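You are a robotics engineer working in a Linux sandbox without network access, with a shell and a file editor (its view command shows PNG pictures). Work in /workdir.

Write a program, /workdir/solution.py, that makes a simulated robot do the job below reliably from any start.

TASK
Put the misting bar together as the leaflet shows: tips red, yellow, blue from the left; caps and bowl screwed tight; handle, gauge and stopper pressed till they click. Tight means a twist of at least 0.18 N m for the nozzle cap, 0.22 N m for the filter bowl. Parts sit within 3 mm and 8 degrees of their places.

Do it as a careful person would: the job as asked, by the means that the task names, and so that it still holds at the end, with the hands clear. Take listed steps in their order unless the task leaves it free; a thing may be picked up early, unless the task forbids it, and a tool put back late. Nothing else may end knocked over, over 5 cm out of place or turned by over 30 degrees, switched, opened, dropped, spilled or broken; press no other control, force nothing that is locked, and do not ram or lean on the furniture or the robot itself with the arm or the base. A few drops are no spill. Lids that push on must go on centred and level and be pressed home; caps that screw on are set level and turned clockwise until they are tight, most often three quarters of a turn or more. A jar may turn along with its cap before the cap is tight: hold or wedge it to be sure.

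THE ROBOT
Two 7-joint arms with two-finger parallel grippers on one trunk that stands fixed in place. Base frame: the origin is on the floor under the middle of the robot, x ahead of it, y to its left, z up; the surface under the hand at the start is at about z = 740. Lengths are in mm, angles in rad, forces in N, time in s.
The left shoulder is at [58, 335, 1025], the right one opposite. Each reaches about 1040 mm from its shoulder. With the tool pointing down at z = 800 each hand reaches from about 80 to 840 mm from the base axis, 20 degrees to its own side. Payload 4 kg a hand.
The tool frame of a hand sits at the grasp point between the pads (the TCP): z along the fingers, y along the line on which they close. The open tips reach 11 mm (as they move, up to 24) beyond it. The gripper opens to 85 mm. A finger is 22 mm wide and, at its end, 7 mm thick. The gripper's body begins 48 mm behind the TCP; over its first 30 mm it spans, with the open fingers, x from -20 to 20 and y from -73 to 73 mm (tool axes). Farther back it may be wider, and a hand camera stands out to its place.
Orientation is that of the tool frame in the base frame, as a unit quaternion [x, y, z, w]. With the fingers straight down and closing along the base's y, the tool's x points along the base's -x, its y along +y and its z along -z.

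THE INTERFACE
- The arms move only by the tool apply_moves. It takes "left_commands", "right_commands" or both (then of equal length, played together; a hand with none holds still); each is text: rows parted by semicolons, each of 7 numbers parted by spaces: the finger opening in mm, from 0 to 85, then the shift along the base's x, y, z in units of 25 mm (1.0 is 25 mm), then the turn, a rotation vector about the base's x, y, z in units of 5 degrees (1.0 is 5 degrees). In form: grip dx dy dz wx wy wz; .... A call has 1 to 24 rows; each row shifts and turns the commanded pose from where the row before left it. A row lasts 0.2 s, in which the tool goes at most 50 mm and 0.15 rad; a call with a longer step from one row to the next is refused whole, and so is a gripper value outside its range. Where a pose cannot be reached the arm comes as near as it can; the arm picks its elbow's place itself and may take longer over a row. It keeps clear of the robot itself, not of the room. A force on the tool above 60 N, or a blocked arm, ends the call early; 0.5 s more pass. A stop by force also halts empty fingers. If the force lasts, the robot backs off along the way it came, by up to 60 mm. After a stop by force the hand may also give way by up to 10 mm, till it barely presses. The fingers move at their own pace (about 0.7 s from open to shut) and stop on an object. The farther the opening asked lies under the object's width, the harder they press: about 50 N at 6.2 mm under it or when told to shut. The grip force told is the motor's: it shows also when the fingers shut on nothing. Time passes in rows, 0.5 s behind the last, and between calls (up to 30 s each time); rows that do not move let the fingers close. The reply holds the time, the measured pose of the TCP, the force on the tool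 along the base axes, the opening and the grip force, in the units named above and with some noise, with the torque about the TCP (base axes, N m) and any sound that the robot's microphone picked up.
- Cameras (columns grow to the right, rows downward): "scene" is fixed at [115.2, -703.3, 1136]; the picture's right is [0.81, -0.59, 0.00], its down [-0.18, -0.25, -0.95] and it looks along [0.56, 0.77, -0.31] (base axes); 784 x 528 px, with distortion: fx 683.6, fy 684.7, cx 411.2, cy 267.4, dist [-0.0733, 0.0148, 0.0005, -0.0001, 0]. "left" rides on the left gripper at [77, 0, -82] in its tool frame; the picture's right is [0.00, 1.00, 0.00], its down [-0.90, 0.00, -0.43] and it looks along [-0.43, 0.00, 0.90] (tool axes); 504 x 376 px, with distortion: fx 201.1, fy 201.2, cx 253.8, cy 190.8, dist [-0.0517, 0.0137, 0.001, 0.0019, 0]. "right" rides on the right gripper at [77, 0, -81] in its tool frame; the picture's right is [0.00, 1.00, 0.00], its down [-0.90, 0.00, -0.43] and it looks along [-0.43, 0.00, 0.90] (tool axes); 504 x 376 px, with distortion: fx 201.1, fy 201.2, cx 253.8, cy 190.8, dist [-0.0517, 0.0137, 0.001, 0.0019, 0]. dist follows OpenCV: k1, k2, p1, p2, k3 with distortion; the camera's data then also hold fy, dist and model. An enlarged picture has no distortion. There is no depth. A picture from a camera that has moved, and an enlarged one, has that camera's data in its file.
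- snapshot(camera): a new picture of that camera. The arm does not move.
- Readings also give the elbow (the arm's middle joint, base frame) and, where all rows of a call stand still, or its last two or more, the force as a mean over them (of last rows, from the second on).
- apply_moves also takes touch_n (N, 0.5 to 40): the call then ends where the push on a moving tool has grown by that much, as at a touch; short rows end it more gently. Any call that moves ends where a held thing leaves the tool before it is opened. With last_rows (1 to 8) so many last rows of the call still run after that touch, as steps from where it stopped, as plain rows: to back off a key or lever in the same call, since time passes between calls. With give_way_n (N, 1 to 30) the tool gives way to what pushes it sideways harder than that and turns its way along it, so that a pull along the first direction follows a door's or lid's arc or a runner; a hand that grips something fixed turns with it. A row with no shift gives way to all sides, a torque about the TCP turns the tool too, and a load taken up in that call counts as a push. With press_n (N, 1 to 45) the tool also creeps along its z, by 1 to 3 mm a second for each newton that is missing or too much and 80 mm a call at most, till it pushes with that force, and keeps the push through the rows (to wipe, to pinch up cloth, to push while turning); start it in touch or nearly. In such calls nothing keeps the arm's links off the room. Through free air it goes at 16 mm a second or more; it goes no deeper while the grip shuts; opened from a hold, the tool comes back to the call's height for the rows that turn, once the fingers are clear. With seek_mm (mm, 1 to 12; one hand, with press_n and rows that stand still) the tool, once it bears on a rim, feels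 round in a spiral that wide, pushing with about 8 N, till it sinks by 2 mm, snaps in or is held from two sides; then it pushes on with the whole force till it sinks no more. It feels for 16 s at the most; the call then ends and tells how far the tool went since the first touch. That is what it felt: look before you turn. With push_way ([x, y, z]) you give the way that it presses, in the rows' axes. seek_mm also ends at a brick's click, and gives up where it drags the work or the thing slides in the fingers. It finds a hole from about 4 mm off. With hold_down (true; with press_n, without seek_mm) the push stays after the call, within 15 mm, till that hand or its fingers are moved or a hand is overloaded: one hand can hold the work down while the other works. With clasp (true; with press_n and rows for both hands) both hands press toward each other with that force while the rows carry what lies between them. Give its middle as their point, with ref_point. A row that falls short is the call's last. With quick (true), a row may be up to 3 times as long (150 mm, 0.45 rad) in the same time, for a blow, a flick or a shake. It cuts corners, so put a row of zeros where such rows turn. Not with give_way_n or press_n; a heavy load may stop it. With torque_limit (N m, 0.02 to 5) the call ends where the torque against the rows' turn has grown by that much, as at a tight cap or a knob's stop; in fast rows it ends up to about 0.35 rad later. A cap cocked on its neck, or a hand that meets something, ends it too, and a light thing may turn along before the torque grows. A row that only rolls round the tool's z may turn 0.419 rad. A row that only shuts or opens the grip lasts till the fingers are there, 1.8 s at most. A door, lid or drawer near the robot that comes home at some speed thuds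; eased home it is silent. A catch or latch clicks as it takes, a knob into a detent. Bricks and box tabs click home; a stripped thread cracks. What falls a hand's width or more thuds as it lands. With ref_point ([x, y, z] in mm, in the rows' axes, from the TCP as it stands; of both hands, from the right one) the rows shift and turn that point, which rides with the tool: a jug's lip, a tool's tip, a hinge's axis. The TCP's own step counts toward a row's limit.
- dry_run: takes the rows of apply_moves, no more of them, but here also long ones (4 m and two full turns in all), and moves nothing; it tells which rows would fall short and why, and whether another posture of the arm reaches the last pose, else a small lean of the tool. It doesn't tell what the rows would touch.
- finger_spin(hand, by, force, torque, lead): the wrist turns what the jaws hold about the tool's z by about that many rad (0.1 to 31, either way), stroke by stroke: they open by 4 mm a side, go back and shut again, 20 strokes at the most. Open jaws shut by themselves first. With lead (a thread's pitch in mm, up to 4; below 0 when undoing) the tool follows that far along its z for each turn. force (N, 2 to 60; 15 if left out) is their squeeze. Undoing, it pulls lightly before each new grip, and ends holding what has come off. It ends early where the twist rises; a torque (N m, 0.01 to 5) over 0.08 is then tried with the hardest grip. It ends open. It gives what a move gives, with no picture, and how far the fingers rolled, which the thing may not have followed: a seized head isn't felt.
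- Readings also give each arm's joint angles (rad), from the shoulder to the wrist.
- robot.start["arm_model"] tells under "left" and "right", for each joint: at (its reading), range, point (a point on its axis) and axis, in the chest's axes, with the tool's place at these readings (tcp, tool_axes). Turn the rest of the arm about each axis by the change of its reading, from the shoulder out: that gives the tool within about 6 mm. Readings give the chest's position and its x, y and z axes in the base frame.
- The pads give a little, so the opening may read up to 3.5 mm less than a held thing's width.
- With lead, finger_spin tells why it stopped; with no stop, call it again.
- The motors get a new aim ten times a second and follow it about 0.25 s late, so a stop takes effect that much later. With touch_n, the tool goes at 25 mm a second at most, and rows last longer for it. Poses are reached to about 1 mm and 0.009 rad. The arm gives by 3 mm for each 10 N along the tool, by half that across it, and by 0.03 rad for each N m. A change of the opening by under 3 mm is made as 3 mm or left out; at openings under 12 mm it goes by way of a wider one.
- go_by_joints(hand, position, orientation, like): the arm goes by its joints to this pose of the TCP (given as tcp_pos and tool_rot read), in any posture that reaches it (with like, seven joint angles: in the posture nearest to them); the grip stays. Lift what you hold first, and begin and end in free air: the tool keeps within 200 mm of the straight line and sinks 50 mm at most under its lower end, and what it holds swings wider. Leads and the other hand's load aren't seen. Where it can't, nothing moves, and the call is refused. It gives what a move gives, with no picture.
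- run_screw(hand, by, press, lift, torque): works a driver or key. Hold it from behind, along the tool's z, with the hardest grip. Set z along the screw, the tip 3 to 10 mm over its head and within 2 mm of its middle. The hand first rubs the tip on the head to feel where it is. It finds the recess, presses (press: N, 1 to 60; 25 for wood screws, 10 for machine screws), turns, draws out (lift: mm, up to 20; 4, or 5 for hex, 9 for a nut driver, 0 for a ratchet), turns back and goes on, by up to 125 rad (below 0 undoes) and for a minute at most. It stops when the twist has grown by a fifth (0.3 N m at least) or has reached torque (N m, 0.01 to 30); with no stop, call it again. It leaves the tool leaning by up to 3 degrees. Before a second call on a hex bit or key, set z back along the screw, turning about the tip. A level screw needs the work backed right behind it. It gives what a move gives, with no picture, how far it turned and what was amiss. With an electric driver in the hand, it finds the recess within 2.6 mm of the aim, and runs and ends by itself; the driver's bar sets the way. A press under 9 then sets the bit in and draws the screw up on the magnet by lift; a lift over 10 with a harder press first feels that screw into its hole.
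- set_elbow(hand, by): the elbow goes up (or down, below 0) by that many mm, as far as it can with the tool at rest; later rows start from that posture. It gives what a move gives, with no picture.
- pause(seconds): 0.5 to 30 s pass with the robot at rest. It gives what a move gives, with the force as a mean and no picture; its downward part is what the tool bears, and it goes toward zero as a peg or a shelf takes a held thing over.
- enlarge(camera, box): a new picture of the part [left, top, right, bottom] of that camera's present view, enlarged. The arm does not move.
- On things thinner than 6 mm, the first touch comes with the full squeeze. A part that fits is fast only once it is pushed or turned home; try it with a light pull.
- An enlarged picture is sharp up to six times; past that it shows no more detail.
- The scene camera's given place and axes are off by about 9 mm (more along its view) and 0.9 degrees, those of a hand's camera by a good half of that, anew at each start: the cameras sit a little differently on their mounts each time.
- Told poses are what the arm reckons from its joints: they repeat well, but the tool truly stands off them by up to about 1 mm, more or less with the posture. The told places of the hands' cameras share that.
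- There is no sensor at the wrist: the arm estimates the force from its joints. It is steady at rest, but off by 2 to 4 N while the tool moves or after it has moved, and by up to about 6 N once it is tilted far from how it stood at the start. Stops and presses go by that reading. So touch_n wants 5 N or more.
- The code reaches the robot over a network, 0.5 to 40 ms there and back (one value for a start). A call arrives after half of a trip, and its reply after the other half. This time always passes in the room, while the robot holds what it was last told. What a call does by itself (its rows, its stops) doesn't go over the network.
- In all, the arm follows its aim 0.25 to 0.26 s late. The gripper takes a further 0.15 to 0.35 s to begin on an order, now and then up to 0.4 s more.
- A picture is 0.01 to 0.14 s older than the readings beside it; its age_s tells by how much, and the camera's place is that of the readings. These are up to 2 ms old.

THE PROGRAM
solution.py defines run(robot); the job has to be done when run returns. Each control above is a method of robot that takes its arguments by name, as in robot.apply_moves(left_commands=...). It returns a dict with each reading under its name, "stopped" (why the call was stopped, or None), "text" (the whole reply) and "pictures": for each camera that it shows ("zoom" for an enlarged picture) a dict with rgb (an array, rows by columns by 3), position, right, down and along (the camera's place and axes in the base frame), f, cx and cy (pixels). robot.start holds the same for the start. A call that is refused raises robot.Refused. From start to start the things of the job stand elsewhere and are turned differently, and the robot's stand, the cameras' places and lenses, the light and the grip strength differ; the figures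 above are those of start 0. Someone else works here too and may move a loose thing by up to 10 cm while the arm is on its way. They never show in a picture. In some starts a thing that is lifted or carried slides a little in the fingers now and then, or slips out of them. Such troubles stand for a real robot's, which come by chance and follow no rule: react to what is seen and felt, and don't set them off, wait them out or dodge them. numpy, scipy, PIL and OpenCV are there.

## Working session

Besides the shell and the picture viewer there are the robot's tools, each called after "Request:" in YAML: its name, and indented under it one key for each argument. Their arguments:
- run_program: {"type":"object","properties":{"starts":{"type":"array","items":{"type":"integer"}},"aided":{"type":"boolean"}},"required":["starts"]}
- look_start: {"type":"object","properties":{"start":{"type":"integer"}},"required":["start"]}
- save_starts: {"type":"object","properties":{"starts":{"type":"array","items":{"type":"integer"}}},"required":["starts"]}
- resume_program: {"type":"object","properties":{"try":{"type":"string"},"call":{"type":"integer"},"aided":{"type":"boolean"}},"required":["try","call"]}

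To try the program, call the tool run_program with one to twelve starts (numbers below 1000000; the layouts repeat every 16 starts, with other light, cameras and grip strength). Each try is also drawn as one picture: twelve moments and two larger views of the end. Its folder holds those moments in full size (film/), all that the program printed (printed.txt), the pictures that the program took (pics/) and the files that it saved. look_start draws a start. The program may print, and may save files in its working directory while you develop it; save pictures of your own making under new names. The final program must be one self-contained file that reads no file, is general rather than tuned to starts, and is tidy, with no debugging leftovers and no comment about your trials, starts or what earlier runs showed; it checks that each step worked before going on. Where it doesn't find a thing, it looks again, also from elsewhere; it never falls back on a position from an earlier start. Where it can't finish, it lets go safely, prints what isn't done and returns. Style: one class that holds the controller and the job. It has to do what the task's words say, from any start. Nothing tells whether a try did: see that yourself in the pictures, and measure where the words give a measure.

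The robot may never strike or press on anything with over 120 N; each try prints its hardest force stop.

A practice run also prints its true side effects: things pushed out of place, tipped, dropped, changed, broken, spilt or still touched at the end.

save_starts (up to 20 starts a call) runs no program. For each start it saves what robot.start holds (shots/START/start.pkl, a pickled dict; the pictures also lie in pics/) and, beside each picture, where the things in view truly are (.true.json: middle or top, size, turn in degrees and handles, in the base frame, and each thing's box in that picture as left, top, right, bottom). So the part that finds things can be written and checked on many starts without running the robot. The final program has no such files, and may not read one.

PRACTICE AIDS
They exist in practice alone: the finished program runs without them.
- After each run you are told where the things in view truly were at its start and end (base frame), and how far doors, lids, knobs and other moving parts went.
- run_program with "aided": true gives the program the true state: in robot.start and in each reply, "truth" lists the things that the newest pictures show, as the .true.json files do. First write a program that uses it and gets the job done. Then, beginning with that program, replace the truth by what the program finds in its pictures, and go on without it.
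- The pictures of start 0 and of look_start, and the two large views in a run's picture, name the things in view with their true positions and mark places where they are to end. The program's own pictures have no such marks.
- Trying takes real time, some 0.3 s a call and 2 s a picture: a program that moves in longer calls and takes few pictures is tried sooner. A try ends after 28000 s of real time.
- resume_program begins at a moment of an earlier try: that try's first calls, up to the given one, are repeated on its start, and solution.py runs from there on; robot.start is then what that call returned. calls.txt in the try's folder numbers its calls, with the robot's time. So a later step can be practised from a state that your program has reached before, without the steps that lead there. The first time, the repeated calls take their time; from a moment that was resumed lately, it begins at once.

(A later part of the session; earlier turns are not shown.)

```bash
cd /workdir; cat src/c_vision.py; sed -n 298,308p src/f_job.py
```

```text
# ---------------------------------------------------------------- pictures

SIGHT_STEPS = np.geomspace(4, 260, 20)[:, None]


def project(view, points):
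    local = (points - view.eye) @ view.axes
    return view.centre + view.f * local[..., :2] / np.maximum(local[..., 2:], 1.0)


def sight(view, pixels):
    flat = (np.asarray(pixels, float) - view.centre) / view.f
    return unit(np.concatenate([flat, np.ones_like(flat[..., :1])], -1) @ view.axes.T)


def at_height(view, pixels, z):
    way = sight(view, pixels)
    return view.eye + way * ((z - view.eye[2]) / np.minimum(way[..., 2], -0.05))[..., None]


def pixels_per_mm(view, point):
    return view.f / max((point - view.eye) @ view.axes[:, 2], 1.0)


def in_frame(view, pixels):
    x, y = pixels[..., 0], pixels[..., 1]
    return (x > 3) & (y > 3) & (x < view.soft.shape[1] - 4) & (y < view.soft.shape[0] - 4)


def lookup(image, pixels, *layer):
    index = (pixels + 0.5).astype(np.int32)
    return image[(index[..., 1].clip(0, image.shape[0] - 1), index[..., 0].clip(0, image.shape[1] - 1), *layer)]


def visible(view, points, heights=None):
    """Whether the points are in the picture, clear of the gripper and of what the height map holds."""
    shown = in_frame(view, project(view, points))
    points, tool = points[shown], view.tool
    clear = ~blocked((view.eye - tool.t) @ tool.R, (points - tool.t) @ tool.R, view.blockers)
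    if heights is not None:
        path = points[:, None] + unit(view.eye - points)[:, None] * SIGHT_STEPS
        clear &= (path[..., 2] > heights[cells(path)] - 1).all(1)
    shown[shown] = clear
    return shown


def edge_normals(view, points, directions):
    return unit((project(view, points + 0.1 * directions) - project(view, points))[..., ::-1] * [1, -1])


def edge_maps(view):
    """For eight directions, how clearly an edge runs across that direction (0 to 255), at about a pixel a mm."""
    if view.edges is None:
        small = cv2.resize(view.soft, None, fx=view.shrink, fy=view.shrink, interpolation=cv2.INTER_AREA)
        gx, gy = (cv2.Sobel(small, cv2.CV_32F, *order, scale=1 / 1600) for order in ((1, 0), (0, 1)))
        xx, xy, yy = (gx * gx).sum(2), (gx * gy).sum(2), (gy * gy).sum(2)
        power = [np.sqrt(np.abs(np.cos(a) ** 2 * xx + np.sin(2 * a) * xy + np.sin(a) ** 2 * yy))
                 for a in np.arange(8) * np.pi / 8]
        clear = [cv2.GaussianBlur(np.clip(power[k] - power[k - 4], 0, 6), (0, 0), 0.8) for k in range(8)]
        view.edges = (np.stack(clear, -1) * 42).astype(np.uint8)
    return view.edges


def nearest_edges(view, pixels, normals, reach):
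    """Offset along each normal to the most likely edge within reach, and that edge's strength."""
    offsets = np.arange(-round(reach) - 2, round(reach) + 3.0)
    profile = 0
    for side in (-1.5, 0, 1.5):
        grid = (pixels + side * normals[:, ::-1] * [1, -1])[:, None] + normals[:, None] * offsets[:, None]
        profile = profile + cv2.remap(view.soft, grid.astype(np.float32), None, cv2.INTER_LINEAR,
                                      borderMode=cv2.BORDER_REPLICATE) / 600
    slope = np.linalg.norm(profile[:, 2:] - profile[:, :-2], axis=2) / 2
    before, here, after = slope[:, :-2], slope[:, 1:-1], slope[:, 2:]
    merit = ((here >= before) & (here > after) & (here > 1.5)) * np.sqrt(np.minimum(here, 40))
    merit = merit * np.exp(-(offsets[2:-2] / (0.8 * reach)) ** 2)
    best = np.arange(len(pixels)), merit.argmax(1)
    a, b, c = before[best], here[best], after[best]
    found = merit[best] > 0
    return found * (offsets[2:-2][best[1]] + 0.5 * (a - c) / np.minimum(a - 2 * b + c, -1e-6)), found * b


def colour_map(view, colour):
    """How well each pixel shows a colour, from 0 to 255."""
    if colour not in view.colours:
        hue, saturation, value, shade = cv2.split(view.tones)
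        level = np.arange(256, dtype=np.float32)
        match = np.clip((level - 45) / 45, 0, 1)[saturation]
        match *= np.clip((level - 8) / 12, 0, 1)[cv2.multiply(saturation, value, scale=1 / 255)]
        if colour == "dark":
            match = np.clip((205 - level) / 70, 0, 1)[shade] * (1 - match)
        elif colour == "pale":
            match = np.clip((level - 50) / 60, 0, 1)[shade] * (1 - match)
        elif colour == "green line":
            ratio = view.soft[..., 1].astype(np.float32) / view.soft[..., 0]
            lines = cv2.morphologyEx(ratio, cv2.MORPH_TOPHAT, np.ones((int(7 / view.shrink) | 1,) * 2, np.uint8))
            match = np.clip((lines - 0.02) / 0.06, 0, 1)
        else:
            match *= np.exp(-(wrapped(level * 360 / 256 - HUES[colour][0]) / HUES[colour][1]) ** 4)[hue]
        view.colours[colour] = (255 * match).astype(np.uint8)
    return view.colours[colour]


def agreement(view, thing, shifts, heights=None, sharp=False):
    """How well the picture shows the thing at each shift of its place, and how much of it is in sight.

    Edges count where the outline says they are; a colour must fill the thing and end at its silhouette.
    """
    shape, centre = thing.shape, shifts.mean(0)
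    eye = (view.eye - thing.t - centre) @ thing.R
    rows = outline(shape, eye, 400 if sharp else 70)
    samples = [rows[:, :3]] + ([shape.tint, halo(shape, thinned(rows, 60), eye)] if shape.colour else [])
    points = placed(thing, np.concatenate(samples))
    role = np.repeat(np.arange(len(samples)), [len(sample) for sample in samples])
    shown = visible(view, points + centre, heights)
    edge = shown & (role == 0)
    if edge.sum() < 8:
        return np.zeros(len(shifts)), 0.0

    def pixels(chosen):
        return project(view, points[chosen] + shifts[:, None])

    normals = edge_normals(view, points[edge] + centre, rows[edge[:len(rows)], 3:6] @ thing.R.T)
    if sharp:
        slack = max(1.2, 0.5 * pixels_per_mm(view, thing.t))
        offset, strength = nearest_edges(view, pixels(edge)[0], normals, 2 * slack)
        score = np.mean(np.minimum(strength / 5, 1) * np.exp(-(offset / slack) ** 2), keepdims=True)
    else:
        direction = np.round(heading(normals) / 22.5).astype(int) % 8
        where = pixels(edge)
        score = (lookup(edge_maps(view), (where + 0.5) * view.shrink - 0.5, direction) * in_frame(view, where))
        score = score.mean(1) / 255
    if shape.colour:
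        filled, spilt = (lookup(colour_map(view, shape.colour), pixels(chosen)).sum(1) / (255 * max(chosen.sum(), 1))
                         for chosen in (shown & (role == 1), shown & (role == 2)))
        score = 0.6 * score + 0.4 * (score * filled if shape.colour == "pale" else filled * (1 - spilt))
    return score, edge.sum() / len(rows)


def refine(thing, views, doubt, reaches, heights=None):
    """Moves a thing so that its outline falls on the edges of the views; returns it with its score.

    doubt is the covariance of its shift and turn. Each view may disagree with the others by its own slack,
    and by 1 % in apparent size.
    """
    shape, size = thing.shape, 6 + 3 * len(views)
    prior = np.zeros((size, size))
    prior[:6, :6] = np.linalg.inv(doubt)
    for k, view in enumerate(views):
        way = middle(thing) - view.eye
        ray = np.outer(unit(way), unit(way))
        prior[6 + 3 * k:9 + 3 * k, 6 + 3 * k:9 + 3 * k] = (np.eye(3) - ray) / view.slack ** 2 + ray / (way @ way * 1e-4)
    state = np.zeros(size)

    def moved():
        R = turn(state[3:6]) @ thing.R
        return Record(**{**vars(thing), "R": R, "t": middle(thing) + state[:3] - R @ shape.middle})

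    for reach in reaches:
        now, matches = moved(), []
        for k, view in enumerate(views):
            own = slice(6 + 3 * k, 9 + 3 * k)
            rows = outline(shape, (view.eye - now.t - state[own]) @ now.R, 400)
            rows = rows[visible(view, placed(now, rows[:, :3]) + state[own], heights)]
            if len(rows) >= 8:
                points = placed(now, rows[:, :3]) + state[own]
                pixels, normals = project(view, points), edge_normals(view, points, rows[:, 3:6] @ now.R.T)
                span = max(2.0, reach * pixels_per_mm(view, now.t))
                offset, strength = nearest_edges(view, pixels, normals, span)
                slopes = np.stack([((project(view, points + e) - pixels) * normals).sum(1) * 100
                                   for e in np.eye(3) / 100], 1)
                jacobian = np.zeros((len(rows), size))
                jacobian[:, :3] = jacobian[:, own] = slopes
                jacobian[:, 3:6] = np.cross(points - middle(now), slopes)
                matches.append((jacobian, offset, np.minimum(strength / 12, 1) / 3, 0 * offset + 0.35 * span))
        if not matches:
            break
        jacobian, offset, trust, scale = (np.concatenate(column) for column in zip(*matches))
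        step = np.zeros(size)
        for _ in range(4):
            weighted = jacobian.T * (trust / (1 + ((offset - jacobian @ step) / scale) ** 2))
            step = np.linalg.solve(weighted @ jacobian + prior, weighted @ offset - prior @ state)
        state += step
    result = moved()
    result.offsets = state[6:].reshape(-1, 3)
    marks = [agreement(view, result, offset[None], heights, sharp=True) for view, offset in zip(views, result.offsets)]
    weights = np.array([shown ** 2 for _, shown in marks])
    result.evidence = weights.sum()
    result.score = weights @ [score[0] for score, _ in marks] / max(weights.sum(), 0.1)
    return result


def spread(shift, swing, frame=np.eye(3)):
    """Covariance of a pose from its standard deviations (mm, degrees) along the axes of a frame."""
    axes = np.kron(np.eye(2), frame)
    return axes @ np.diag(np.r_[np.ones(3) * shift, np.radians(np.ones(3) * swing)] ** 2) @ axes.T


def make(name, shape, R, t):
    return Record(name=name, shape=shape, R=R, t=np.array(t, float), score=0.0, leaning=False)


def read_picture(picture, gains):
    """A view without lens distortion, with the images that the searches work on."""
    rgb, f, centre = picture["rgb"], picture["f"], np.array([picture["cx"], picture["cy"]])
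    if "dist" in picture:
        lens = np.array([[f, 0, centre[0]], [0, picture.get("fy", f), centre[1]], [0, 0, 1]])
        rgb = cv2.undistort(rgb, lens, np.array(picture["dist"], float), None,
                            np.array([[f, 0, centre[0]], [0, f, centre[1]], [0, 0, 1]]))
    u, _, vt = np.linalg.svd(np.stack([picture["right"], picture["down"], picture["along"]], 1))
    eye = np.array(picture["position"], float)
    soft = cv2.GaussianBlur(4000 * np.sqrt(rgb.astype(np.float32) + 10), (0, 0), 0.9).astype(np.uint16)
    hsv = cv2.cvtColor((cv2.GaussianBlur(rgb, (0, 0), 0.8) * gains).astype(np.uint8), cv2.COLOR_RGB2HSV_FULL)
    scale = f / max(eye[2] - TABLE, 100)
    width = int(np.clip(70 * scale, 15, 250)) | 1
    ground = cv2.morphologyEx(hsv[..., 2], cv2.MORPH_CLOSE, np.ones((width, width), np.uint8))
    shade = (255.0 * hsv[..., 2] / np.maximum(ground, 1)).astype(np.uint8)
    return Record(f=f, centre=centre, told_eye=eye, told_axes=u @ vt, eye=eye, axes=u @ vt, soft=soft,
                  tones=np.dstack([hsv, shade]), shrink=min(1.0, 1.3 / scale), edges=None, colours={}, slack=1.0)


def remount(view, mount):
    """Corrects a view's place and axes by the camera's true seat on its mount."""
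    view.eye, view.axes = view.told_eye + view.told_axes @ mount[:3], view.told_axes @ turn(mount[3:])


def white_balance(rgb):
    """Gains that turn the steel table grey."""
    pixels = rgb[:rgb.shape[0] * 3 // 5].reshape(-1, 3).astype(float)
    pixels = pixels[(pixels.max(1) < 235) & (pixels.min(1) > 50)]
    cast = np.median(pixels / pixels.sum(1)[:, None], 0)
    return (cast.min() / cast).astype(np.float32)


        log('base', base.name, seen.t - base.t, seen.score, seen.evidence)  #DBG
        return (seen.t - base.t) * [1, 1, 0] * (seen.score > 0.4 and seen.evidence > 0.05)

    def measure_load(self):
        """Sees how the part truly sits in the fingers."""
        tool = self.tool()
        held = make(self.load.name, self.load.shape, **vars(compose(tool, self.load)))
        view = self.look(middle(held), held.shape.span + 20)
        view.slack = 0.1
        across = turn(np.radians(-37) * tool.R[:, 1]) @ tool.R
        guesses = [held, sweep([held], [view], flat_shifts(9, 1) @ across.T * [1, 1, 1])[0]]
```

```bash
cd /workdir; cat src/d_search.py
```

```text
# ---------------------------------------------------------------- finding things

PLAN_X, PLAN_Y = np.arange(200.0, 1130, 3), np.arange(-720.0, 800, 3)
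LEANS = (25, 55, 125)
LIKELY, SURE = 0.55, 0.8


def plan_maps(views, colours, level, heights=None):
    """For each colour, how strongly the views show it over each cell of the table, at the heights in level."""
    grid = np.c_[lattice(PLAN_X, PLAN_Y), np.broadcast_to(level, len(PLAN_X) * len(PLAN_Y))]
    total, count = np.zeros((len(colours), len(grid)), np.float32), np.zeros(len(grid), np.float32)
    for view in views:
        shown = visible(view, grid, heights)
        pixels = project(view, grid[shown])
        count[shown] += 1
        for layer, colour in zip(total, colours):
            layer[shown] += lookup(colour_map(view, colour), pixels) / 255
    return dict(zip(colours, (total / np.maximum(count, 1)).reshape(-1, len(PLAN_X), len(PLAN_Y))))


def peaks(plan, size):
    """Places of the patches of about that size in a map, strongest first, leaving out long and broad areas."""
    plan = np.minimum(*(cv2.morphologyEx(plan, cv2.MORPH_TOPHAT, np.ones(line, np.uint8))
                        for line in ((1, 25), (25, 1))))
    plan = cv2.GaussianBlur(plan, (0, 0), size / 9) - cv2.GaussianBlur(plan, (0, 0), size / 3)
    rows, columns = np.nonzero((plan == grown(plan, 5)) & (plan > 0.025))
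    best = np.argsort(-plan[rows, columns])
    return np.c_[PLAN_X[rows[best]], PLAN_Y[columns[best]]]


def flat_shifts(reach, gap):
    side = np.arange(-round(reach / gap), round(reach / gap) + 1) * gap
    return lattice(side, side, [0.0])


def best_views(views, thing, count, heights=None):
    """The views that show the thing best, from different directions."""
    points, centre = placed(thing, thing.shape.few[:40]), middle(thing)
    merits = np.array([visible(view, points, heights).mean() ** 2 * np.sqrt(pixels_per_mm(view, centre))
                       for view in views])
    ways, chosen = np.array([view.eye - centre for view in views]), []
    while len(chosen) < count and merits.max() > 0.1:
        chosen.append(views[merits.argmax()])
        merits = merits * (angle(ways, ways[merits.argmax()]) > 5)
    return chosen


def sweep(things, views, shifts, heights=None):
    """Each of these guesses at its best shift, best first."""
    side, results = round(len(shifts) ** 0.5), []
    for thing in things:
        marks = [agreement(view, thing, shifts, heights) for view in views]
        weights = np.array([shown ** 2 for _, shown in marks])
        exact = np.array([score for score, _ in marks], np.float32)
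        loose = np.array([cv2.dilate(score.reshape(side, side), np.ones((3, 3))).ravel() for score in exact])
        total = weights @ (exact + loose) / (2 * max(weights.sum(), 0.3))
        results.append(make(thing.name, thing.shape, thing.R, thing.t + shifts[total.argmax()]))
        results[-1].score = total.max()
    return sorted(results, key=lambda thing: -thing.score)


def station(bar, name):
    along, shape = STATIONS[name]
    return make(name, shape, bar.R, placed(bar, np.array([0, along, 0])))


def bar_pieces(bar):
    lying = bar.R @ turn([-np.pi / 2, 0, 0])
    return ([station(bar, name) for name in STATIONS] + [make("board", BOARD, bar.R, bar.t)]
            + [make("pipe", pipe, lying, bar.t + PIPE_HEIGHT * UP) for pipe in PIPES]
            + [make("valve", VALVE_BODY, bar.R, station(bar, "valve").t)])


def find_bar(views):
    """The bar, known by its two blue fittings on a dark pipe; None if the views don't show it."""
    spots = peaks(plan_maps(views, ["blue"], TABLE + 64)["blue"], 16)[:12]
    dark = plan_maps(views, ["dark"], TABLE + 38)["dark"]
    strips = lattice([0.0, -32, 32], np.arange(0.0, 440, 5), [0.0])
    best, best_score = None, 0.3
    for drain in spots:
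        for gauge in spots[np.abs(np.linalg.norm(spots - drain, axis=1) - STATIONS["gauge"][0]) < 18]:
            bar = Record(R=yawed(heading(gauge - drain) - 90), t=np.r_[drain, TABLE])
            pipe, *sides = lookup(dark, (placed(bar, strips)[:, 1::-1] - [PLAN_Y[0], PLAN_X[0]]) / 3).reshape(3, -1)
            score = np.mean(pipe - np.mean(sides, 0))
            if score > best_score:
                best, best_score = bar, score
    return best


def port_marks(views, bar, names, reach):
    """Where the views show the tops of these stations, as (view, point in the bar's frame, pixel)."""
    marks = []
    for view in views:
        for name in names:
            guess = station(bar, name)
            if visible(view, placed(guess, guess.shape.few[:40])).all():
                found = refine(sweep([guess], [view], flat_shifts(reach, 1))[0], [view], spread([2, 2, 0.01], 0.01),
                               (1.5, 1, 0.7))
                top = np.array([0, 0, PORT_HEIGHT])
                if found.score > 0.45:
                    marks.append((view, top + [0, STATIONS[name][0], 0],
                                  project(view, placed(found, top) + found.offsets[0])))
    return marks


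def calibrate(marks, bar):
    """The bar's pose and the seat of each camera on its mount that explain the marks best."""
    eyes, axes = (np.array([getattr(view, key) for view, _, _ in marks]) for key in ("told_eye", "told_axes"))
    hands = np.array([HANDS.index(view.hand) for view, _, _ in marks])
    points = np.array([point for _, point, _ in marks])
    rays = np.array([(pixel - view.centre) / view.f for view, _, pixel in marks])
    # The bar's shift and turn; then for each hand its camera's shift and turn, and the error of its told place.
    scales = np.r_[50, 50, 10, np.tile([4, 4, 4, 0.012, 0.012, 0.012, 0.7, 0.7, 0.7], 2)]

    def unpack(x):
        x = x * scales
        return Record(R=yawed(x[2]) @ bar.R, t=bar.t + [x[0], x[1], 0]), x[3:].reshape(2, 9)

    def misfits(x):
        pose, own = unpack(x)
        own = own[hands]
        local = np.einsum("ni,nij->nj", placed(pose, points) - eyes - own[:, 6:], axes) - own[:, :3]
        local = np.einsum("ni,nij->nj", local, turn(own[:, 3:6]))
        error = (local[:, :2] - rays * local[:, 2:]) / (local[:, 2:] / 400)
        return np.r_[(error / (1 + (error ** 2).sum(1, keepdims=True) / 4) ** 0.3).ravel(), x]

    pose, own = unpack(least_squares(misfits, np.zeros(len(scales))).x)
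    return pose, dict(zip(HANDS, own[:, :6]))


def find_behind(overviews, views, bar, name, heights):
    """A tray or the leaflet; they stand behind the bar and roughly in line with it."""
    shape, lean, depths = SURROUNDINGS[name]
    found = []
    for spot in placed(bar, lattice(steps(*depths, 52), steps(-120, 600, 52), [0.0])):
        yaws = np.arange(-12, 13, 2) if lean else np.arange(-30, 31, 4)
        guesses = [make(name, shape, bar.R @ yawed(yaw) @ tilted(lean), spot) for yaw in yaws]
        chosen = best_views(overviews, guesses[len(yaws) // 2], 2)
        if chosen:
            found += sweep(guesses, chosen, flat_shifts(24, 4), heights)[:2]
    found = sorted(found, key=lambda thing: -thing.score)[:5]
    return max((refine(thing, best_views(views, thing, 4), spread([5, 5, 0.3], [0.1, 0.1, 2]), (7, 5, 3, 2, 2), heights)
                for thing in found), key=lambda thing: thing.score, default=None)


def height_map(bar, surroundings):
    things = bar_pieces(bar) + surroundings
    things += [make("stand", LEAFLET_STAND, thing.R @ tilted(-SURROUNDINGS["leaflet"][1]), thing.t)
               for thing in surroundings if thing.name == "leaflet"]
    return stamp(np.full(MAP_SIZE, TABLE, np.float32), things)


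def resting(name, R, spot, level):
    """A part turned by R with its middle over a spot and its lowest point at a level."""
    shape = KINDS[name].shape
    return make(name, shape, R, np.r_[spot[:2] - (R @ shape.middle)[:2], level - (shape.skin @ R[2]).min()])


def levels_near(heights, spot):
    """The heights of the flat tops around a spot; a tray also holds things in its holes."""
    patch = heights[cells(spot[:2] + lattice(*[np.arange(-14, 15.0)] * 2))].round()
    levels, counts = np.unique(patch, return_counts=True)
    levels = list(levels[(counts > 45) & (levels < TABLE + 37)])
    return levels + [TABLE + 18] * (TABLE + 23 in levels)


def read_dial(gauge, views):
    """Turns a gauge so that its x axis points up the dial, and weighs the dial's print into its score."""
    flat = lattice(*[np.arange(-13, 13.1, 0.65)] * 2)
    flat = np.c_[flat, np.full(len(flat), 42.0)][np.linalg.norm(flat, axis=1) < 13]
    turns = yawed(np.arange(0, 360, 2.5))
    local = flat @ turns
    radius, bearing = np.linalg.norm(flat[:, :2], axis=1), heading(local)
    arc = np.hypot(radius - 10.35, np.maximum(np.abs(bearing + 8) - 38, 0) / 5.5) - 1
    needle = radius * np.sin(np.radians(np.minimum(np.abs(wrapped(bearing - 135)), 90))) - 0.2
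    ink = np.clip(0.5 - np.minimum(np.minimum(arc, needle), radius - 2) / 2, 0, 1)
    matches = []
    for view, offset in zip(views, gauge.offsets):
        points = placed(gauge, flat) + offset
        if angle(gauge.R[:, 2], view.eye - points[0]) < 65 and visible(view, points[::20]).mean() > 0.85:
            grey = lookup(view.soft, project(view, points)).sum(1, float)
            matches.append(unit(ink - ink.mean(1, keepdims=True)) @ unit(grey.mean() - grey))
    match = np.mean(matches, 0) if matches else np.array([gauge.score - 0.1])
    gauge.R = gauge.R @ turns[match.argmax()]
    gauge.score = min(0.45 * gauge.score + 0.62 * match.max(), 1)


def fit_part(guess, views, heights, doubt, reaches=(2.5, 1.8, 1.2, 1, 1)):
    part = refine(guess, views, doubt, reaches, heights)
    if part.name == "gauge":
        read_dial(part, views)
    return part


def identify(name, spot, views, heights, tilts):
    """The pose in which a part of this kind near a spot explains the views best, or None.

    At one of its rests a part keeps its tilt and stays on its support; at other tilts it leans freely.
    """
    model, levels = KINDS[name], levels_near(heights, spot)
    views = best_views(views, resting(name, np.eye(3), spot, max(levels, default=TABLE)), 3, heights)
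    if not (levels and views and tilts):
        return None
    free = tilts[0] not in model.rests
    turns = [yawed(yaw) @ tilted(tilt) for tilt in tilts
             for yaw in range(0, 1 if model.round and tilt % 180 == 0 else 360, 30 if free else 15)]
    guesses = [resting(name, R, spot, level) for R in turns for level in (levels[:1] if free else levels)]
    shifts = flat_shifts(12 + 15 * (model.shape.span > 60), 1.5)
    if len(guesses) > 6:
        guesses, shifts = sweep(guesses, views[:1], shifts, heights)[:6], flat_shifts(4.5, 1.5)
    guesses = [guess for guess in sweep(guesses, views, shifts, heights)[:3] if guess.score > 0.35]
    doubt = spread(3, 12) if free else spread([3, 3, 0.7], [1, 1, 8])
    part = max((fit_part(guess, views, heights, doubt) for guess in guesses if guess.score > guesses[0].score - 0.1),
               key=lambda part: part.score, default=None)
    if part:
        part.score *= min(0.7 + 0.2 * part.evidence, 1) - 0.03 * free
        part.leaning = free
    return part


def recognise(part, views, heights):
    """A part as close views show it: near the pose it was thought to have, unless another one fits clearly better."""
    doubt = spread([2.5, 2.5, 1.2], 8) if part.leaning else spread([3, 3, 0.5], [0.7, 0.7, 8])
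    same = fit_part(sweep([part], views, flat_shifts(6, 1.5), heights)[0], views, heights, doubt)
    same.leaning = part.leaning
    rivals = (identify(part.name, middle(part), views, heights, (tilt,)) for tilt in KINDS[part.name].rests)
    return max([same, *filter(None, rivals)], key=lambda option: option.score + 0.05 * (option is same))


def find_perched(seat, views, heights):
    """The pose of a part that sits in, or askew on, its place."""
    leans = [np.zeros(3)] + [np.radians(tilt) * yawed(way)[:, 0] for tilt in (15, 35) for way in range(0, 360, 45)]
    guesses = [make(seat.name, seat.shape, turn(lean) @ seat.R, seat.t + lift * UP)
               for lift in (0, 4, 8, 13, 18) for lean in leans]
    guesses = [seat] + sweep(guesses, views, flat_shifts(7.5, 1.5), heights)[:4]
    part = max((fit_part(guess, views, heights, spread(3, 12)) for guess in guesses), key=lambda part: part.score)
    part.leaning = True
    return part


def is_seated(part, seat):
    symmetry = KINDS[part.name].symmetry
    spin = (heading(part.R[:, 0] @ seat.R) + symmetry / 2) % symmetry - symmetry / 2
    return (np.linalg.norm(middle(part) - middle(seat)) < 3 and angle(part.R[:, 2], UP) < 7
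            and (abs(spin) < 6.5 or symmetry < 90))


def overlapping(a, b):
    core = placed(a, 0.8 * a.shape.few + 0.2 * a.shape.middle)
    return inside(b.shape, (core - b.t) @ b.R).mean() > 0.05 or np.linalg.norm(middle(a) - middle(b)) < 12


def find_parts(views, known, heights):
    """The parts that the views show besides the known ones: first those at their usual rest, then the others."""
    parts, found = list(known), []

    def wanted(name):
        return KINDS[name].count - sum(part.name == name for part in parts)

    names = [name for name in KINDS if wanted(name) > 0]
    support = heights[cells(lattice(PLAN_X, PLAN_Y))]
    open_ground = grown(support.reshape(len(PLAN_X), -1), 1) < TABLE + 37
    colours = {KINDS[name].shape.colour for name in names} - {"pale"} | {"brass"}
    plans = plan_maps(views, sorted(colours), np.minimum(support + 12, TABLE + 38), heights)
    if "gauge" in names:
        plans["pale"] = 2 * plan_maps(views, ["green line"], support + 40, heights)["green line"] + plans["brass"] / 4
    for stage, needed in enumerate((0.68, 0.68, 0.68, LIKELY)):
        for name in names:
            model = KINDS[name]
            tilts = (model.rests[:1], model.rests[1:], LEANS, ())[stage]
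            if wanted(name) > 0:
                spots = peaks(plans[model.shape.colour] * open_ground, 25 if model.shape.colour == "dark" else 15)
                spots = [spot for spot in spots
                         if all(np.linalg.norm(spot - middle(part)[:2]) > part.shape.span / 2.5 for part in parts)]
                count = 30 if tilts == (0,) and model.round else wanted(name) + (6, 3, 2, 0)[stage]
                found += filter(None, (identify(name, spot, views, heights, tilts) for spot in spots[:count]))
        for part in sorted(found, key=lambda part: -part.score):
            if part.score > needed and wanted(part.name) > 0 and not any(overlapping(part, other) for other in parts):
                parts.append(part)
    return parts[len(known):]
```

```bash
cd /workdir; cat src/e_planning.py; cat dev/wrap.py
```

```text
# ---------------------------------------------------------------- planning

BEARINGS = np.arange(0, 360, 15)
CAMERA = np.array([77.0, 0.0, -81.0])
OPEN_BY, SQUEEZE, HOVER = 9.0, 4.0, 45.0
RING_WALL, RING_RADIUS, RING_TILT = 7.7, 20.3, 22.0


def posture(hand, tool):
    """The arm's reach to the wrist, the wrist's bend and the hand's roll (0 to 360), with the elbow up and out."""
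    way = tool.t - 309.5 * tool.R[..., 2] - [58, 335 * SIDES[hand], 1025]
    reach = np.linalg.norm(way, axis=-1, keepdims=True)
    along = np.minimum((421 ** 2 - 314 ** 2 + reach ** 2) / (2 * reach), 420)
    up = unit(UP - way * way[..., 2:] / reach ** 2)
    out = 0.87 * up + 0.5 * SIDES[hand] * np.cross(up, way / reach)
    back = (unit((along / reach - 1) * way + np.sqrt(421 ** 2 - along ** 2) * out)[..., None] * tool.R).sum(-2)
    return reach[..., 0], angle(back, -UP), -SIDES[hand] * heading(back) % 360


def strain(hand, tool):
    """A cost that grows toward the limits of the arm and is infinite past them."""
    reach, bend, roll = posture(hand, tool)
    across = -SIDES[hand] * (tool.t - 309.5 * tool.R[..., 2])[..., 1]
    slant = angle(tool.R[..., 2], -UP)
    excess = np.stack([(reach - 670) / 60, (360 - reach) / 70, (bend - 92) / 24, (35 - bend) / 36,
                       (np.abs(roll - 180) - 130) / 42, (across - 50) / 400, (slant - 60) / 45]).clip(0)
    return np.where(excess.max(0) > 1, np.inf, 3 * (excess ** 2).sum(0) + (slant / 60) ** 2)


def margins(heights):
    """A height map grown by 1, 3, 6, 10 and 22 mm."""
    maps = [grown(heights, 1)]
    for radius in (2, 3, 4):
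        maps.append(grown(maps[-1], radius))
    return maps + [cv2.dilate(maps[-1], np.ones((25, 25), np.uint8))]


def headroom(R, t, points, maps):
    """For each map and pose, the least height of the points over the map."""
    world = points.astype(np.float32) @ np.swapaxes(R, 1, 2).astype(np.float32) + t[:, None].astype(np.float32)
    index = np.ravel_multi_index(cells(world), MAP_SIZE)
    return np.array([(world[..., 2] - heights.take(index)).min(1) for heights in maps])


def crowding(tool, openings, maps, worth):
    """A cost for each pose that grows as the gripper nears the mapped things; infinite where it would touch."""
    R, t = tool.R.reshape(-1, 3, 3), tool.t.reshape(-1, 3)
    cost = np.where(np.ravel(worth), 0.0, np.inf)
    fingers = finger_points(*openings)
    tests = ((fingers[::23], maps[:1], [0.3], [np.inf]), (BODY_POINTS, maps[2:], [4, 8, 18], [np.inf, 1.5, 0.7]),
             (fingers, maps[:4], [0.3, 0.6, 0.9, 1.4], [np.inf, 2.5, 1.0, 0.3]))
    for points, levels, needed, costs in tests:
        alive = np.flatnonzero(np.isfinite(cost))
        for first in range(0, len(alive), 200):
            some = alive[first:first + 200]
            cost[some] += np.where(headroom(R[some], t[some], points, levels).T < needed, costs, 0).sum(1)
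    return cost.reshape(np.shape(worth))


def pad_places(shape, width, R, line):
    """Places of the tool, turned by R, at which its pads cover the line and nothing else of it meets the shape."""
    tip, depths, places = tip_reach(width), np.arange(-14.0, 22, 0.8), []
    gripper = Record(boxes=np.concatenate([finger_boxes(width + 1.2), BODY_BOXES[:1]]) + [(-1, 1), (0, 0), (-1, 1)],
                     section=None)
    for side in (0, -3.5, 3.5, -6.5, 6.5, -9, 9):
        t = line.mean(0) - np.c_[side + 0 * depths, 0 * depths, tip - depths] @ R.T
        under = (line - t[:, None]) @ R
        covered = (np.abs(under[..., 0]) < 10.2) & (under[..., 2] < tip - 0.8)
        overlap, past = covered.sum(1), tip - np.where(covered, under[..., 2], tip).min(1)
        costs = 2.5 * (1 - np.minimum(overlap / min(len(line), 16), 1)) + 0.06 * abs(side) + 0.3 * (past < 4.5)
        good = np.flatnonzero((overlap >= 6) & (past > 2.6))
        good = good[~inside(gripper, (shape.few[:400] - t[good, None]) @ R).any(1)]
        if len(good):
            best = good[costs[good].argmin()]
            places += [(R, t[k], costs[k]) for k in {good[0], good[(good < best).sum() // 2], best}]
    return places


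@lru_cache(None)
def grasps(name):
    """For each grip of a part: its width, the tool's poses in the part's frame (way, bearing), and their costs."""
    model, flips = KINDS[name], yawed([0, 180]) @ DOWN
    shape, grips = model.shape, []
    for width, low, high, *bearing in model.grips:
        turns = (yawed(sum(bearing)) @ tilted(np.arange(0, 181, 15))[:, None] @ flips).reshape(-1, 3, 3)
        grips.append((width, turns, np.outer(steps(low, high, min(1, (high - low) / 7)), UP), 1.5 * len(grips)))
    if model.round and shape.bounds[2, 1] < 60:
        by_its_ends = shape.middle + np.outer(np.linspace(-1, 1, 6), [0, 1, 0])
        grips.append((shape.bounds[2, 1], turn([np.pi / 2, 0, 0]) @ flips, by_its_ends, 2.5))
    result = []
    for width, turns, line, cost in grips:
        ways = [place for R in turns for place in pad_places(shape, width, R, line)]
        R, t, costs = (np.array(column)[:, None] for column in zip(*ways))
        allowed = np.where(model.round | (BEARINGS % 180 == 0), cost, np.inf)
        result.append((width, compose(pose(yawed(BEARINGS), np.zeros(3)), pose(R, t)), costs + allowed))
    return result


def poor_sight(tool):
    """A cost where the camera would see what the hand holds from too low."""
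    return 3 * (np.maximum(angle(tool.R @ CAMERA, UP) - 50, 0) / 30) ** 2


def pose_costs(tool, openings, maps, extra):
    """For each hand, the cost of each of these poses of the tool."""
    strains = {hand: strain(hand, tool) + extra for hand in HANDS}
    near = crowding(tool, openings, maps, np.isfinite(np.minimum(*strains.values())))
    return {hand: cost + near for hand, cost in strains.items()}


def visits(tools, opening, maps, extra=0.0):
    """Ways that lead to one of these poses of the tool, cheapest first."""
    costs = pose_costs(tools, [opening], maps, extra)
    return sorted((Record(cost=costs[hand][k], hand=hand, take=pose(tools.R[k], tools.t[k]), put=None)
                   for hand in HANDS for k in np.flatnonzero(np.isfinite(costs[hand]))), key=lambda way: way.cost)


def transfers(part, targets, symmetry, maps):
    """Ways to take a part to one of the targets, cheapest first."""
    ways = []
    turns = np.where((BEARINGS[:, None] - BEARINGS) % symmetry == 0, 0, np.inf)
    for width, holds, costs in grasps(part.name):
        take = compose(part, holds)
        askew = np.abs(take.R[..., 2, 1])
        taking = pose_costs(take, [width + OPEN_BY], maps, np.where(askew > 0.45, np.inf, costs + 3 * askew))
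        usable = np.isfinite(np.minimum(*taking.values())).any(1, keepdims=True)
        for target in targets:
            put = compose(target, holds)
            sound = usable & (np.abs(put.R[..., 2, 1]) < 0.1)
            putting = pose_costs(put, [width + OPEN_BY, width], maps,
                                 np.where(sound, poor_sight(put) + target.cost, np.inf))
            for hand in HANDS:
                roll = np.abs(posture(hand, take)[2][:, :, None] - posture(hand, put)[2][:, None]) / 300
                total = taking[hand][:, :, None] + putting[hand][:, None] + turns + roll
                ends, total = total.argmin(2), total.min(2)
                for way, start in zip(*np.unravel_index(np.argsort(total, None)[:150], total.shape)):
                    if np.isfinite(total[way, start]):
                        ways.append(Record(cost=total[way, start], hand=hand, width=width, target=target,
                                           take=pose(take.R[way, start], take.t[way, start]),
                                           put=pose(put.R[way, ends[way, start]], put.t[way, ends[way, start]])))
    return sorted(ways, key=lambda way: way.cost)


def alike(a, b):
    """Whether two ways ask nearly the same of the arm."""
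    return all(apart(p, q) < 45 for p, q in ((a.take, b.take), (a.put, b.put)) if p and q)


def between(a, b, count):
    """Poses in equal steps from a, which is left out, to b."""
    share = np.arange(1, count + 1)[:, None] / count
    return pose(turn(share * twist(b.R @ a.R.T)) @ a.R, a.t + share * (b.t - a.t))


def swing_and_yaw(R):
    swing = unit(np.cross(-UP, R[:, 2])) * np.radians(angle(-UP, R[:, 2]))
    return swing, heading(turn(-swing) @ -R[:, 0])


def route(hand, start, goal, roll, points, heights, other_way=False):
    """Poses from start to goal: up, across with the points clear of the map, and down.

    The hand turns the way that keeps its roll within range, or else the other way round.
    """
    (swing, yaw), (last_swing, last_yaw) = swing_and_yaw(start.R), swing_and_yaw(goal.R)

    def crossing(spin, level, count):
        share = np.linspace(0, 1, count + 1)
        ends = np.maximum([start.t, goal.t], [-np.inf, -np.inf, level])
        return pose(turn(swing + np.outer(share, last_swing - swing)) @ yawed(yaw + share * spin) @ DOWN,
                    ends[0] + np.outer(share, ends[1] - ends[0]))

    spin = wrapped(last_yaw - yaw)
    rolls = np.unwrap(np.r_[roll, posture(hand, crossing(spin, 900, 24))[2]], period=360)
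    spin += 360 * SIDES[hand] * np.floor(rolls[-1] / 360)
    if other_way:
        spin -= 360 * np.sign(spin)
    for level in (0, 840, 870, 900, 940, 980, 1030, 1080, 1130):
        path = crossing(spin, level, 60)
        if headroom(path.R, path.t, points, [heights]).min() > 14:
            break
    path = crossing(spin, level, int(abs(spin) / 60 + np.linalg.norm(last_swing - swing) + 1))
    return [pose(R, t) for R, t in zip(path.R, path.t)] + [goal]


def row(opening, a, b):
    """The row of a move that takes the tool from pose a to pose b."""
    numbers = np.r_[opening, (b.t - a.t) / 25, np.degrees(twist(b.R @ a.R.T)) / 5]
    return " ".join(f"{number:.4f}" for number in numbers)


def short_steps(start, path, stride):
    """The path cut into steps that a row can take."""
    poses = [start]
    for goal in path:
        spin = twist(goal.R @ poses[-1].R.T)
        length = np.linalg.norm(goal.t - poses[-1].t)
        fine = between(poses[-1], goal, int(np.ceil(max(length / stride, np.linalg.norm(spin) / 0.145, 0.1))))
        if length > 0.05 or np.linalg.norm(spin) > 0.001:
            poses += [pose(R, t) for R, t in zip(fine.R, fine.t)]
    return poses


def vantage(point, R, distance):
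    """The pose of the tool, turned by R, from which its camera sees a point well clear of the fingers."""
    return pose(R, point - R @ (CAMERA + distance * unit([-0.36, 0, 1])))


def vantages(point, distance, maps, earlier):
    """Ways to a clear view of a point that is unlike the earlier views."""
    swings = [np.zeros(3)] + [np.radians(slant) * yawed(way)[:, 0]
                              for slant in (18, 36, 54) for way in range(0, 360, 30)]
    tools = vantage(point, (turn(swings)[:, None] @ yawed(BEARINGS[::2]) @ DOWN).reshape(-1, 3, 3), distance)
    ways = unit(tools.t + tools.R @ CAMERA - point)
    lines = point + ways[:, None] * SIGHT_STEPS[8:]
    hidden = (lines[..., 2] < maps[1][cells(lines)] + 5).any(1)
    alike = sum(np.exp(-(angle(ways, view.eye - point) / 30) ** 2) for view in earlier)
    return visits(tools, 85, maps, 4 * hidden + 4 * alike + (angle(ways, UP) / 50) ** 2)


def free_spot(heights):
    """A place on the open table that both hands reach well."""
    room = cv2.distanceTransform((heights < TABLE + 1).astype(np.uint8), cv2.DIST_L2, 3)
    spots = lattice(np.arange(400.0, 640, 10), np.arange(-300.0, 301, 10), [TABLE])
    return spots[(np.minimum(room[cells(spots)], 85) - np.linalg.norm(spots[:, :2] - [500, 0], axis=1) / 7).argmax()]


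def as_target(thing, entry=0.0, base=None, cost=0.0):
    """A pose to put a part in: entry is how far it slides into its place, base the thing that takes it."""
    return Record(**{**vars(thing), "entry": entry, "base": base, "cost": cost})


def seat_of(bar, name, place):
    model, base = KINDS[name], station(bar, place)
    seat = make(name, model.shape, bar.R @ yawed(90 * (name == "handle")), base.t + model.seat * UP)
    return as_target(seat, model.mouth - model.seat, base)


def lay_bys(name, heights):
    """Poses in which a part can be put down on the open table."""
    spot = free_spot(heights)
    turns = [np.eye(3)] + [yawed(yaw) @ tilted(tilt) for tilt in KINDS[name].rests if 45 < tilt < 135
                           for yaw in (180, 135, 225, 90, 270)]
    return [as_target(resting(name, R, spot, TABLE), cost=2.0 + 2 * (R[2, 2] > 0.9 and len(turns) > 1)) for R in turns]


def detours(part, seat, maps):
    """Ways to put a part down so that it can be taken afresh; their costs include the way on to the seat."""
    stops, symmetry = lay_bys(part.name, maps[0]), KINDS[part.name].symmetry
    for stop in stops:
        stop.cost += min((way.cost for way in transfers(stop, [seat], symmetry, maps)), default=np.inf)
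    return transfers(part, [stop for stop in stops if np.isfinite(stop.cost)], symmetry, maps)


def landing(tool, load, target):
    """The pose of the tool, nearest to the given one, that puts its load in the target pose."""
    R, symmetry = tool.R @ load.R, KINDS[load.name].symmetry
    R = turn(unit(np.cross(R[:, 2], target.R[:, 2])) * np.radians(angle(R[:, 2], target.R[:, 2]))) @ R
    spin = heading(R[:, 0] @ target.R)
    return compose(pose(target.R @ yawed(round(spin / symmetry) * symmetry), target.t), inverse(load))


def hover(tool, part=None, entry=0.0):
    """The pose over the tool's at which the fingers, or the foot of their load, are well clear of a part's place."""
    top = placed(part, part.shape.few)[:, 2].max() if part else 0
    return shifted(tool, max(HOVER + entry, top + 45 - tool.t[2]) * UP)


def is_on_post(ring):
    return ring.t[2] > TABLE + 30 and middle(ring)[2] < TABLE + 40 and abs(ring.R[2, 2]) > 0.965


def ring_presses(ring, maps):
    """Ways to press one side of the ring off its post with the closed fingers, so that the other side rises."""
    ways = []
    for bearing in BEARINGS:
        R = yawed(bearing) @ tilted(-np.arange(0, 25, 6.0))
        tips = ring.t + yawed(bearing) @ [22.5, 0, -3.5] + 11 * R[:, :, 0] + tip_reach(0) * R[:, :, 2]
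        tools = pose(np.concatenate([R @ DOWN, R @ yawed(180) @ DOWN]), np.concatenate([tips, tips]))
        for way in visits(shifted(tools, 7 * UP), 0, maps):
            way.take = shifted(way.take, -7 * UP)
            way.cost += (wrapped(bearing - heading(ring.t - [58, 335 * SIDES[way.hand], 0])) / 30) ** 2
            way.outcome = make("ring", ring.shape, yawed(bearing + 180) @ tilted(-RING_TILT),
                               ring.t + yawed(bearing) @ [3.5, 0, -1.8])
            ways.append(way)
    return sorted(ways, key=lambda way: way.cost)


def ring_transfers(ring, seat, maps):
    """Ways to take the ring by its wall, where that is highest, and to hold it slanting over its thread."""
    normal = ring.R[:, 2] * np.sign(ring.R[2, 2])
    slope, ways = angle(normal, UP), []
    raised = slope > 8
    frames = yawed([heading(-normal)] if raised else BEARINGS) @ tilted(-slope * raised)
    for lean in slope + np.arange(0, 25, 6.0) if raised else [0.0]:
        R = tilted(lean) @ yawed([90, -90]) @ DOWN
        holds = pose(R, [RING_RADIUS, 0, 2] + (4 - tip_reach(RING_WALL)) * R[:, :, 2])
        takes = compose(pose(frames[:, None], middle(ring) - 2 * frames[:, None, :, 2]), holds)
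        taking = pose_costs(shifted(takes, (3 + 5 * raised) * UP), [RING_WALL + OPEN_BY], maps,
                            raised * ((lean - 24) / 11) ** 2)
        slant = np.clip(lean + 2, 12, RING_TILT)
        drops = lattice(BEARINGS, [0.0, 3.5, 7.0])
        slants = yawed(drops[:, 0]) @ tilted(-slant)
        targets = pose(slants, seat.t + np.outer(26.2 - RING_RADIUS * slants[0, 2, 0] + drops[:, 1], UP)
                       - 2 * slants[:, :, 2] * [1, 1, 0])
        puts = compose(pose(targets.R[:, None], targets.t[:, None]), holds)
        putting = pose_costs(shifted(puts, 4 * UP), [RING_WALL + 5.5, RING_WALL], maps, drops[:, 1:])
        for hand in HANDS:
            roll = np.abs(posture(hand, takes)[2][:, None] - posture(hand, puts)[2]) / 300
            total = taking[hand][:, None] + putting[hand] + roll
            for i, j, side in zip(*np.unravel_index(np.argsort(total, None)[:100], total.shape)):
                if np.isfinite(total[i, j, side]):
                    target = as_target(make("ring", ring.shape, targets.R[j], targets.t[j]), 0.0, seat.base)
                    ways.append(Record(cost=total[i, j, side], hand=hand, width=RING_WALL, target=target,
                                       take=pose(takes.R[i, side], takes.t[i, side]),
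                                       put=pose(puts.R[j, side], puts.t[j, side])))
    return sorted(ways, key=lambda way: way.cost)


STEPS = ([("strainer", f"nozzle {k}") for k in (1, 2, 3)]
         + [("red tip", "nozzle 1"), ("yellow tip", "nozzle 2"), ("blue tip", "nozzle 3")]
         + [("cap", f"nozzle {k}") for k in (1, 2, 3)]
         + [("ring", "filter"), ("cartridge", "filter"), ("bowl", "filter")]
         + [("handle", "valve"), ("gauge", "gauge"), ("stopper", "drain")])
# The least twist of the screwed parts in N m, and the opening at which the pads slip at about twice that.
THREADS = {"cap": (0.18, 0.0), "bowl": (0.22, 41.0)}
THREAD_DEPTH = 6.0
# The height over their foot at which the parts that click in are pressed.
CLICKS = {"handle": 15.3, "gauge": 42.0, "stopper": 32.0}



# ======================= development wrapper
import os, sys, pickle, time, traceback
np.set_printoptions(precision=1, suppress=True, linewidth=200)
_J = Record(job=None, n=0, truth=[], file=None, metas=[], t0=time.time())
_TN = {'strainer': 'nozzle strainer', 'cap': 'nozzle cap', 'ring': 'sealing ring', 'cartridge': 'filter cartridge', 'bowl': 'filter bowl', 'handle': 'valve handle', 'stopper': 'drain stopper', 'gauge': 'pressure gauge'}
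def _fmt(a):
    if isinstance(a, Record):
        if hasattr(a, 'shape') and hasattr(a, 'name'):
            c = middle(a); s = '<%s %s t%.0f h%.0f s%.2f' % (a.name, c, angle(a.R[:, 2], UP), heading(a.R[:, 0]), getattr(a, 'score', 0))
            T = [t for t in _J.truth if t['name'] == _TN.get(a.name, a.name.replace(' tip', ' spray tip'))]
            if T and a.name in KINDS and a.shape is KINDS[a.name].shape or T and a.shape.span == KINDS[a.name].shape.span:
                t = min(T, key=lambda t: np.linalg.norm(c - t['centre'])); s += ' |err%s t%d y%d' % (c - t['centre'], t['tilt'], t['yaw'])
            return s + '>'
        return '(%s sl%.0f@%.0f yaw%.0f)' % (a.t, angle(a.R[:, 2], -UP), heading(a.R[:, 2]), swing_and_yaw(a.R)[1]) if a.R[2, 2] < .99 else '(%s h%.2f)' % (a.t, heading(a.R[:, 0]))
    if isinstance(a, dict): return str({k: (v[:3], np.degrees(v[3:]).round(2).tolist()) for k, v in a.items()})
    if isinstance(a, list): return '[' + ('\n      ' if len(a) > 2 else ' ').join(map(_fmt, a)) + ']'
    if isinstance(a, float): return '%.2f' % a
    return str(a)
def log(*a):
    j = _J.job
    print('%d %.0fs %s' % (_J.n, j.readings['time'], getattr(j, 'hand', '?')[0]), *map(_fmt, a), file=_J.file)
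class Dev(MistingBarJob):
    def call(self, name, **kw):
        _J.n += 1
        try: r = MistingBarJob.call(self, name, **kw)
        except self.robot.Refused as e:
            log('REFUSED', name, str(e)[:300]); raise
        if r.get('truth') is not None and name in ('snapshot', 'enlarge'):
            names = {(t['name'], *t['centre']) for t in r['truth']}
            _J.truth = (_J.truth if _J.keep else []) + r['truth']
        extra = [l for l in r['text'].split('\n') if l.startswith('heard') or 'out of reach' in l]
        if name != 'dry_run' and (r['stopped'] and 'as much as was asked' not in r['stopped'] or extra): log('  !', name, (r['stopped'] or '')[:90], str(extra)[:250], self.tool())
        return r
    def view(self, picture):
        v = MistingBarJob.view(self, picture); v.n = _J.n
        _J.metas.append(dict(n=_J.n, hand=v.hand, tool=v.tool, blockers=v.blockers, mount=self.mounts[v.hand], gains=self.gains[v.hand], truth=self.readings.get('truth'), joints=v.joints,
                             pic={k: x for k, x in picture.items() if k != 'rgb'}, load=self.load and (self.load.name, self.load.R, self.load.t)))
        return v
    def survey(self):
        _J.keep = True; _J.truth = []; log('SURVEY')
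        try: MistingBarJob.survey(self)
        finally: _J.keep = False
    def snapshot_state(self, tag):
        light = lambda t: (t.name, t.R, t.t, getattr(t, 'leaning', False))
        st = dict(n=_J.n, hand=self.hand, openings=self.openings, mounts=self.mounts, gains=self.gains, snaps=self.snaps, surveys=self.surveys, bar=self.bar, ground=(self.ground * 20).astype(np.uint16),
                  loose=[light(t) for t in self.loose], fitted={k: light(t) for k, t in self.fitted.items()}, done=self.done, lost_at=self.lost_at,
                  first={h: Record(**{k: x for k, x in vars(v).items() if k not in ('soft', 'tones')}) for h, v in self.first_views.items()})
        import gzip
        with gzip.open('state%04d.pkl.gz' % _J.n, 'wb', 1) as f: pickle.dump(st, f)
        pickle.dump(_J.metas, open('metas.pkl', 'wb'))
    def restore(self, robot, path):
        import gzip
        st = pickle.load(gzip.open(path)); self.robot, self.readings, self.load = robot, dict(robot.start), None
        def heavy(n, R, t, l):
            p = make(n, KINDS[n].shape, R, t); p.leaning = l; return p
        for k in ('hand', 'openings', 'mounts', 'gains', 'snaps', 'surveys', 'bar', 'done', 'lost_at'): setattr(self, k, st[k])
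        self.ground = st['ground'].astype(np.float32) / 20; self.loose = [heavy(*t) for t in st['loose']]; self.fitted = {k: heavy(*t) for k, t in st['fitted'].items()}
        self.first_views = st['first']; _J.n = st['n']
        for v in self.first_views.values(): v.soft = np.zeros((376, 504, 3), np.uint16)
    def carry_out(self, name, where):
        if ONLY and where not in ONLY[_J.start % len(ONLY)]: return
        self.snapshot_state(name); log('=== STEP', name, where, 'real %.0f cpu %.0f' % (time.time() - _J.t0, time.process_time()))
        try: MistingBarJob.carry_out(self, name, where)
        except (RuntimeError, self.robot.Refused): raise
        except Exception:
            log('CRASH', traceback.format_exc()); raise RuntimeError('CRASH ' + traceback.format_exc()[-150:])
_print = print
def print(*a, file=None, **k):
    _print(*a, file=_J.file, **k)
    if file is None: _J.said.append(' '.join(map(str, a)))
def run(robot):
    _J.file = open('log.txt', 'w', buffering=1); _J.keep = False; _J.said = []; _J.start = int(os.getcwd().split('start')[-1].split('_')[0])
    job = _J.job = Dev.__new__(Dev)
    try:
        if RESUME: job.restore(robot, RESUME); job.work()
        else: job.__init__(robot); job.run()
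    except Exception:
        log('CRASH', traceback.format_exc()); _J.said.append(traceback.format_exc()[-400:])
    pickle.dump(_J.metas, open('metas.pkl', 'wb')); log('END real %.0f cpu %.0f' % (time.time() - _J.t0, time.process_time()))
    _print('%d mishaps; %s' % (len(_J.said) - 1, _J.said[-1][:400] if not ONLY else ''))
```

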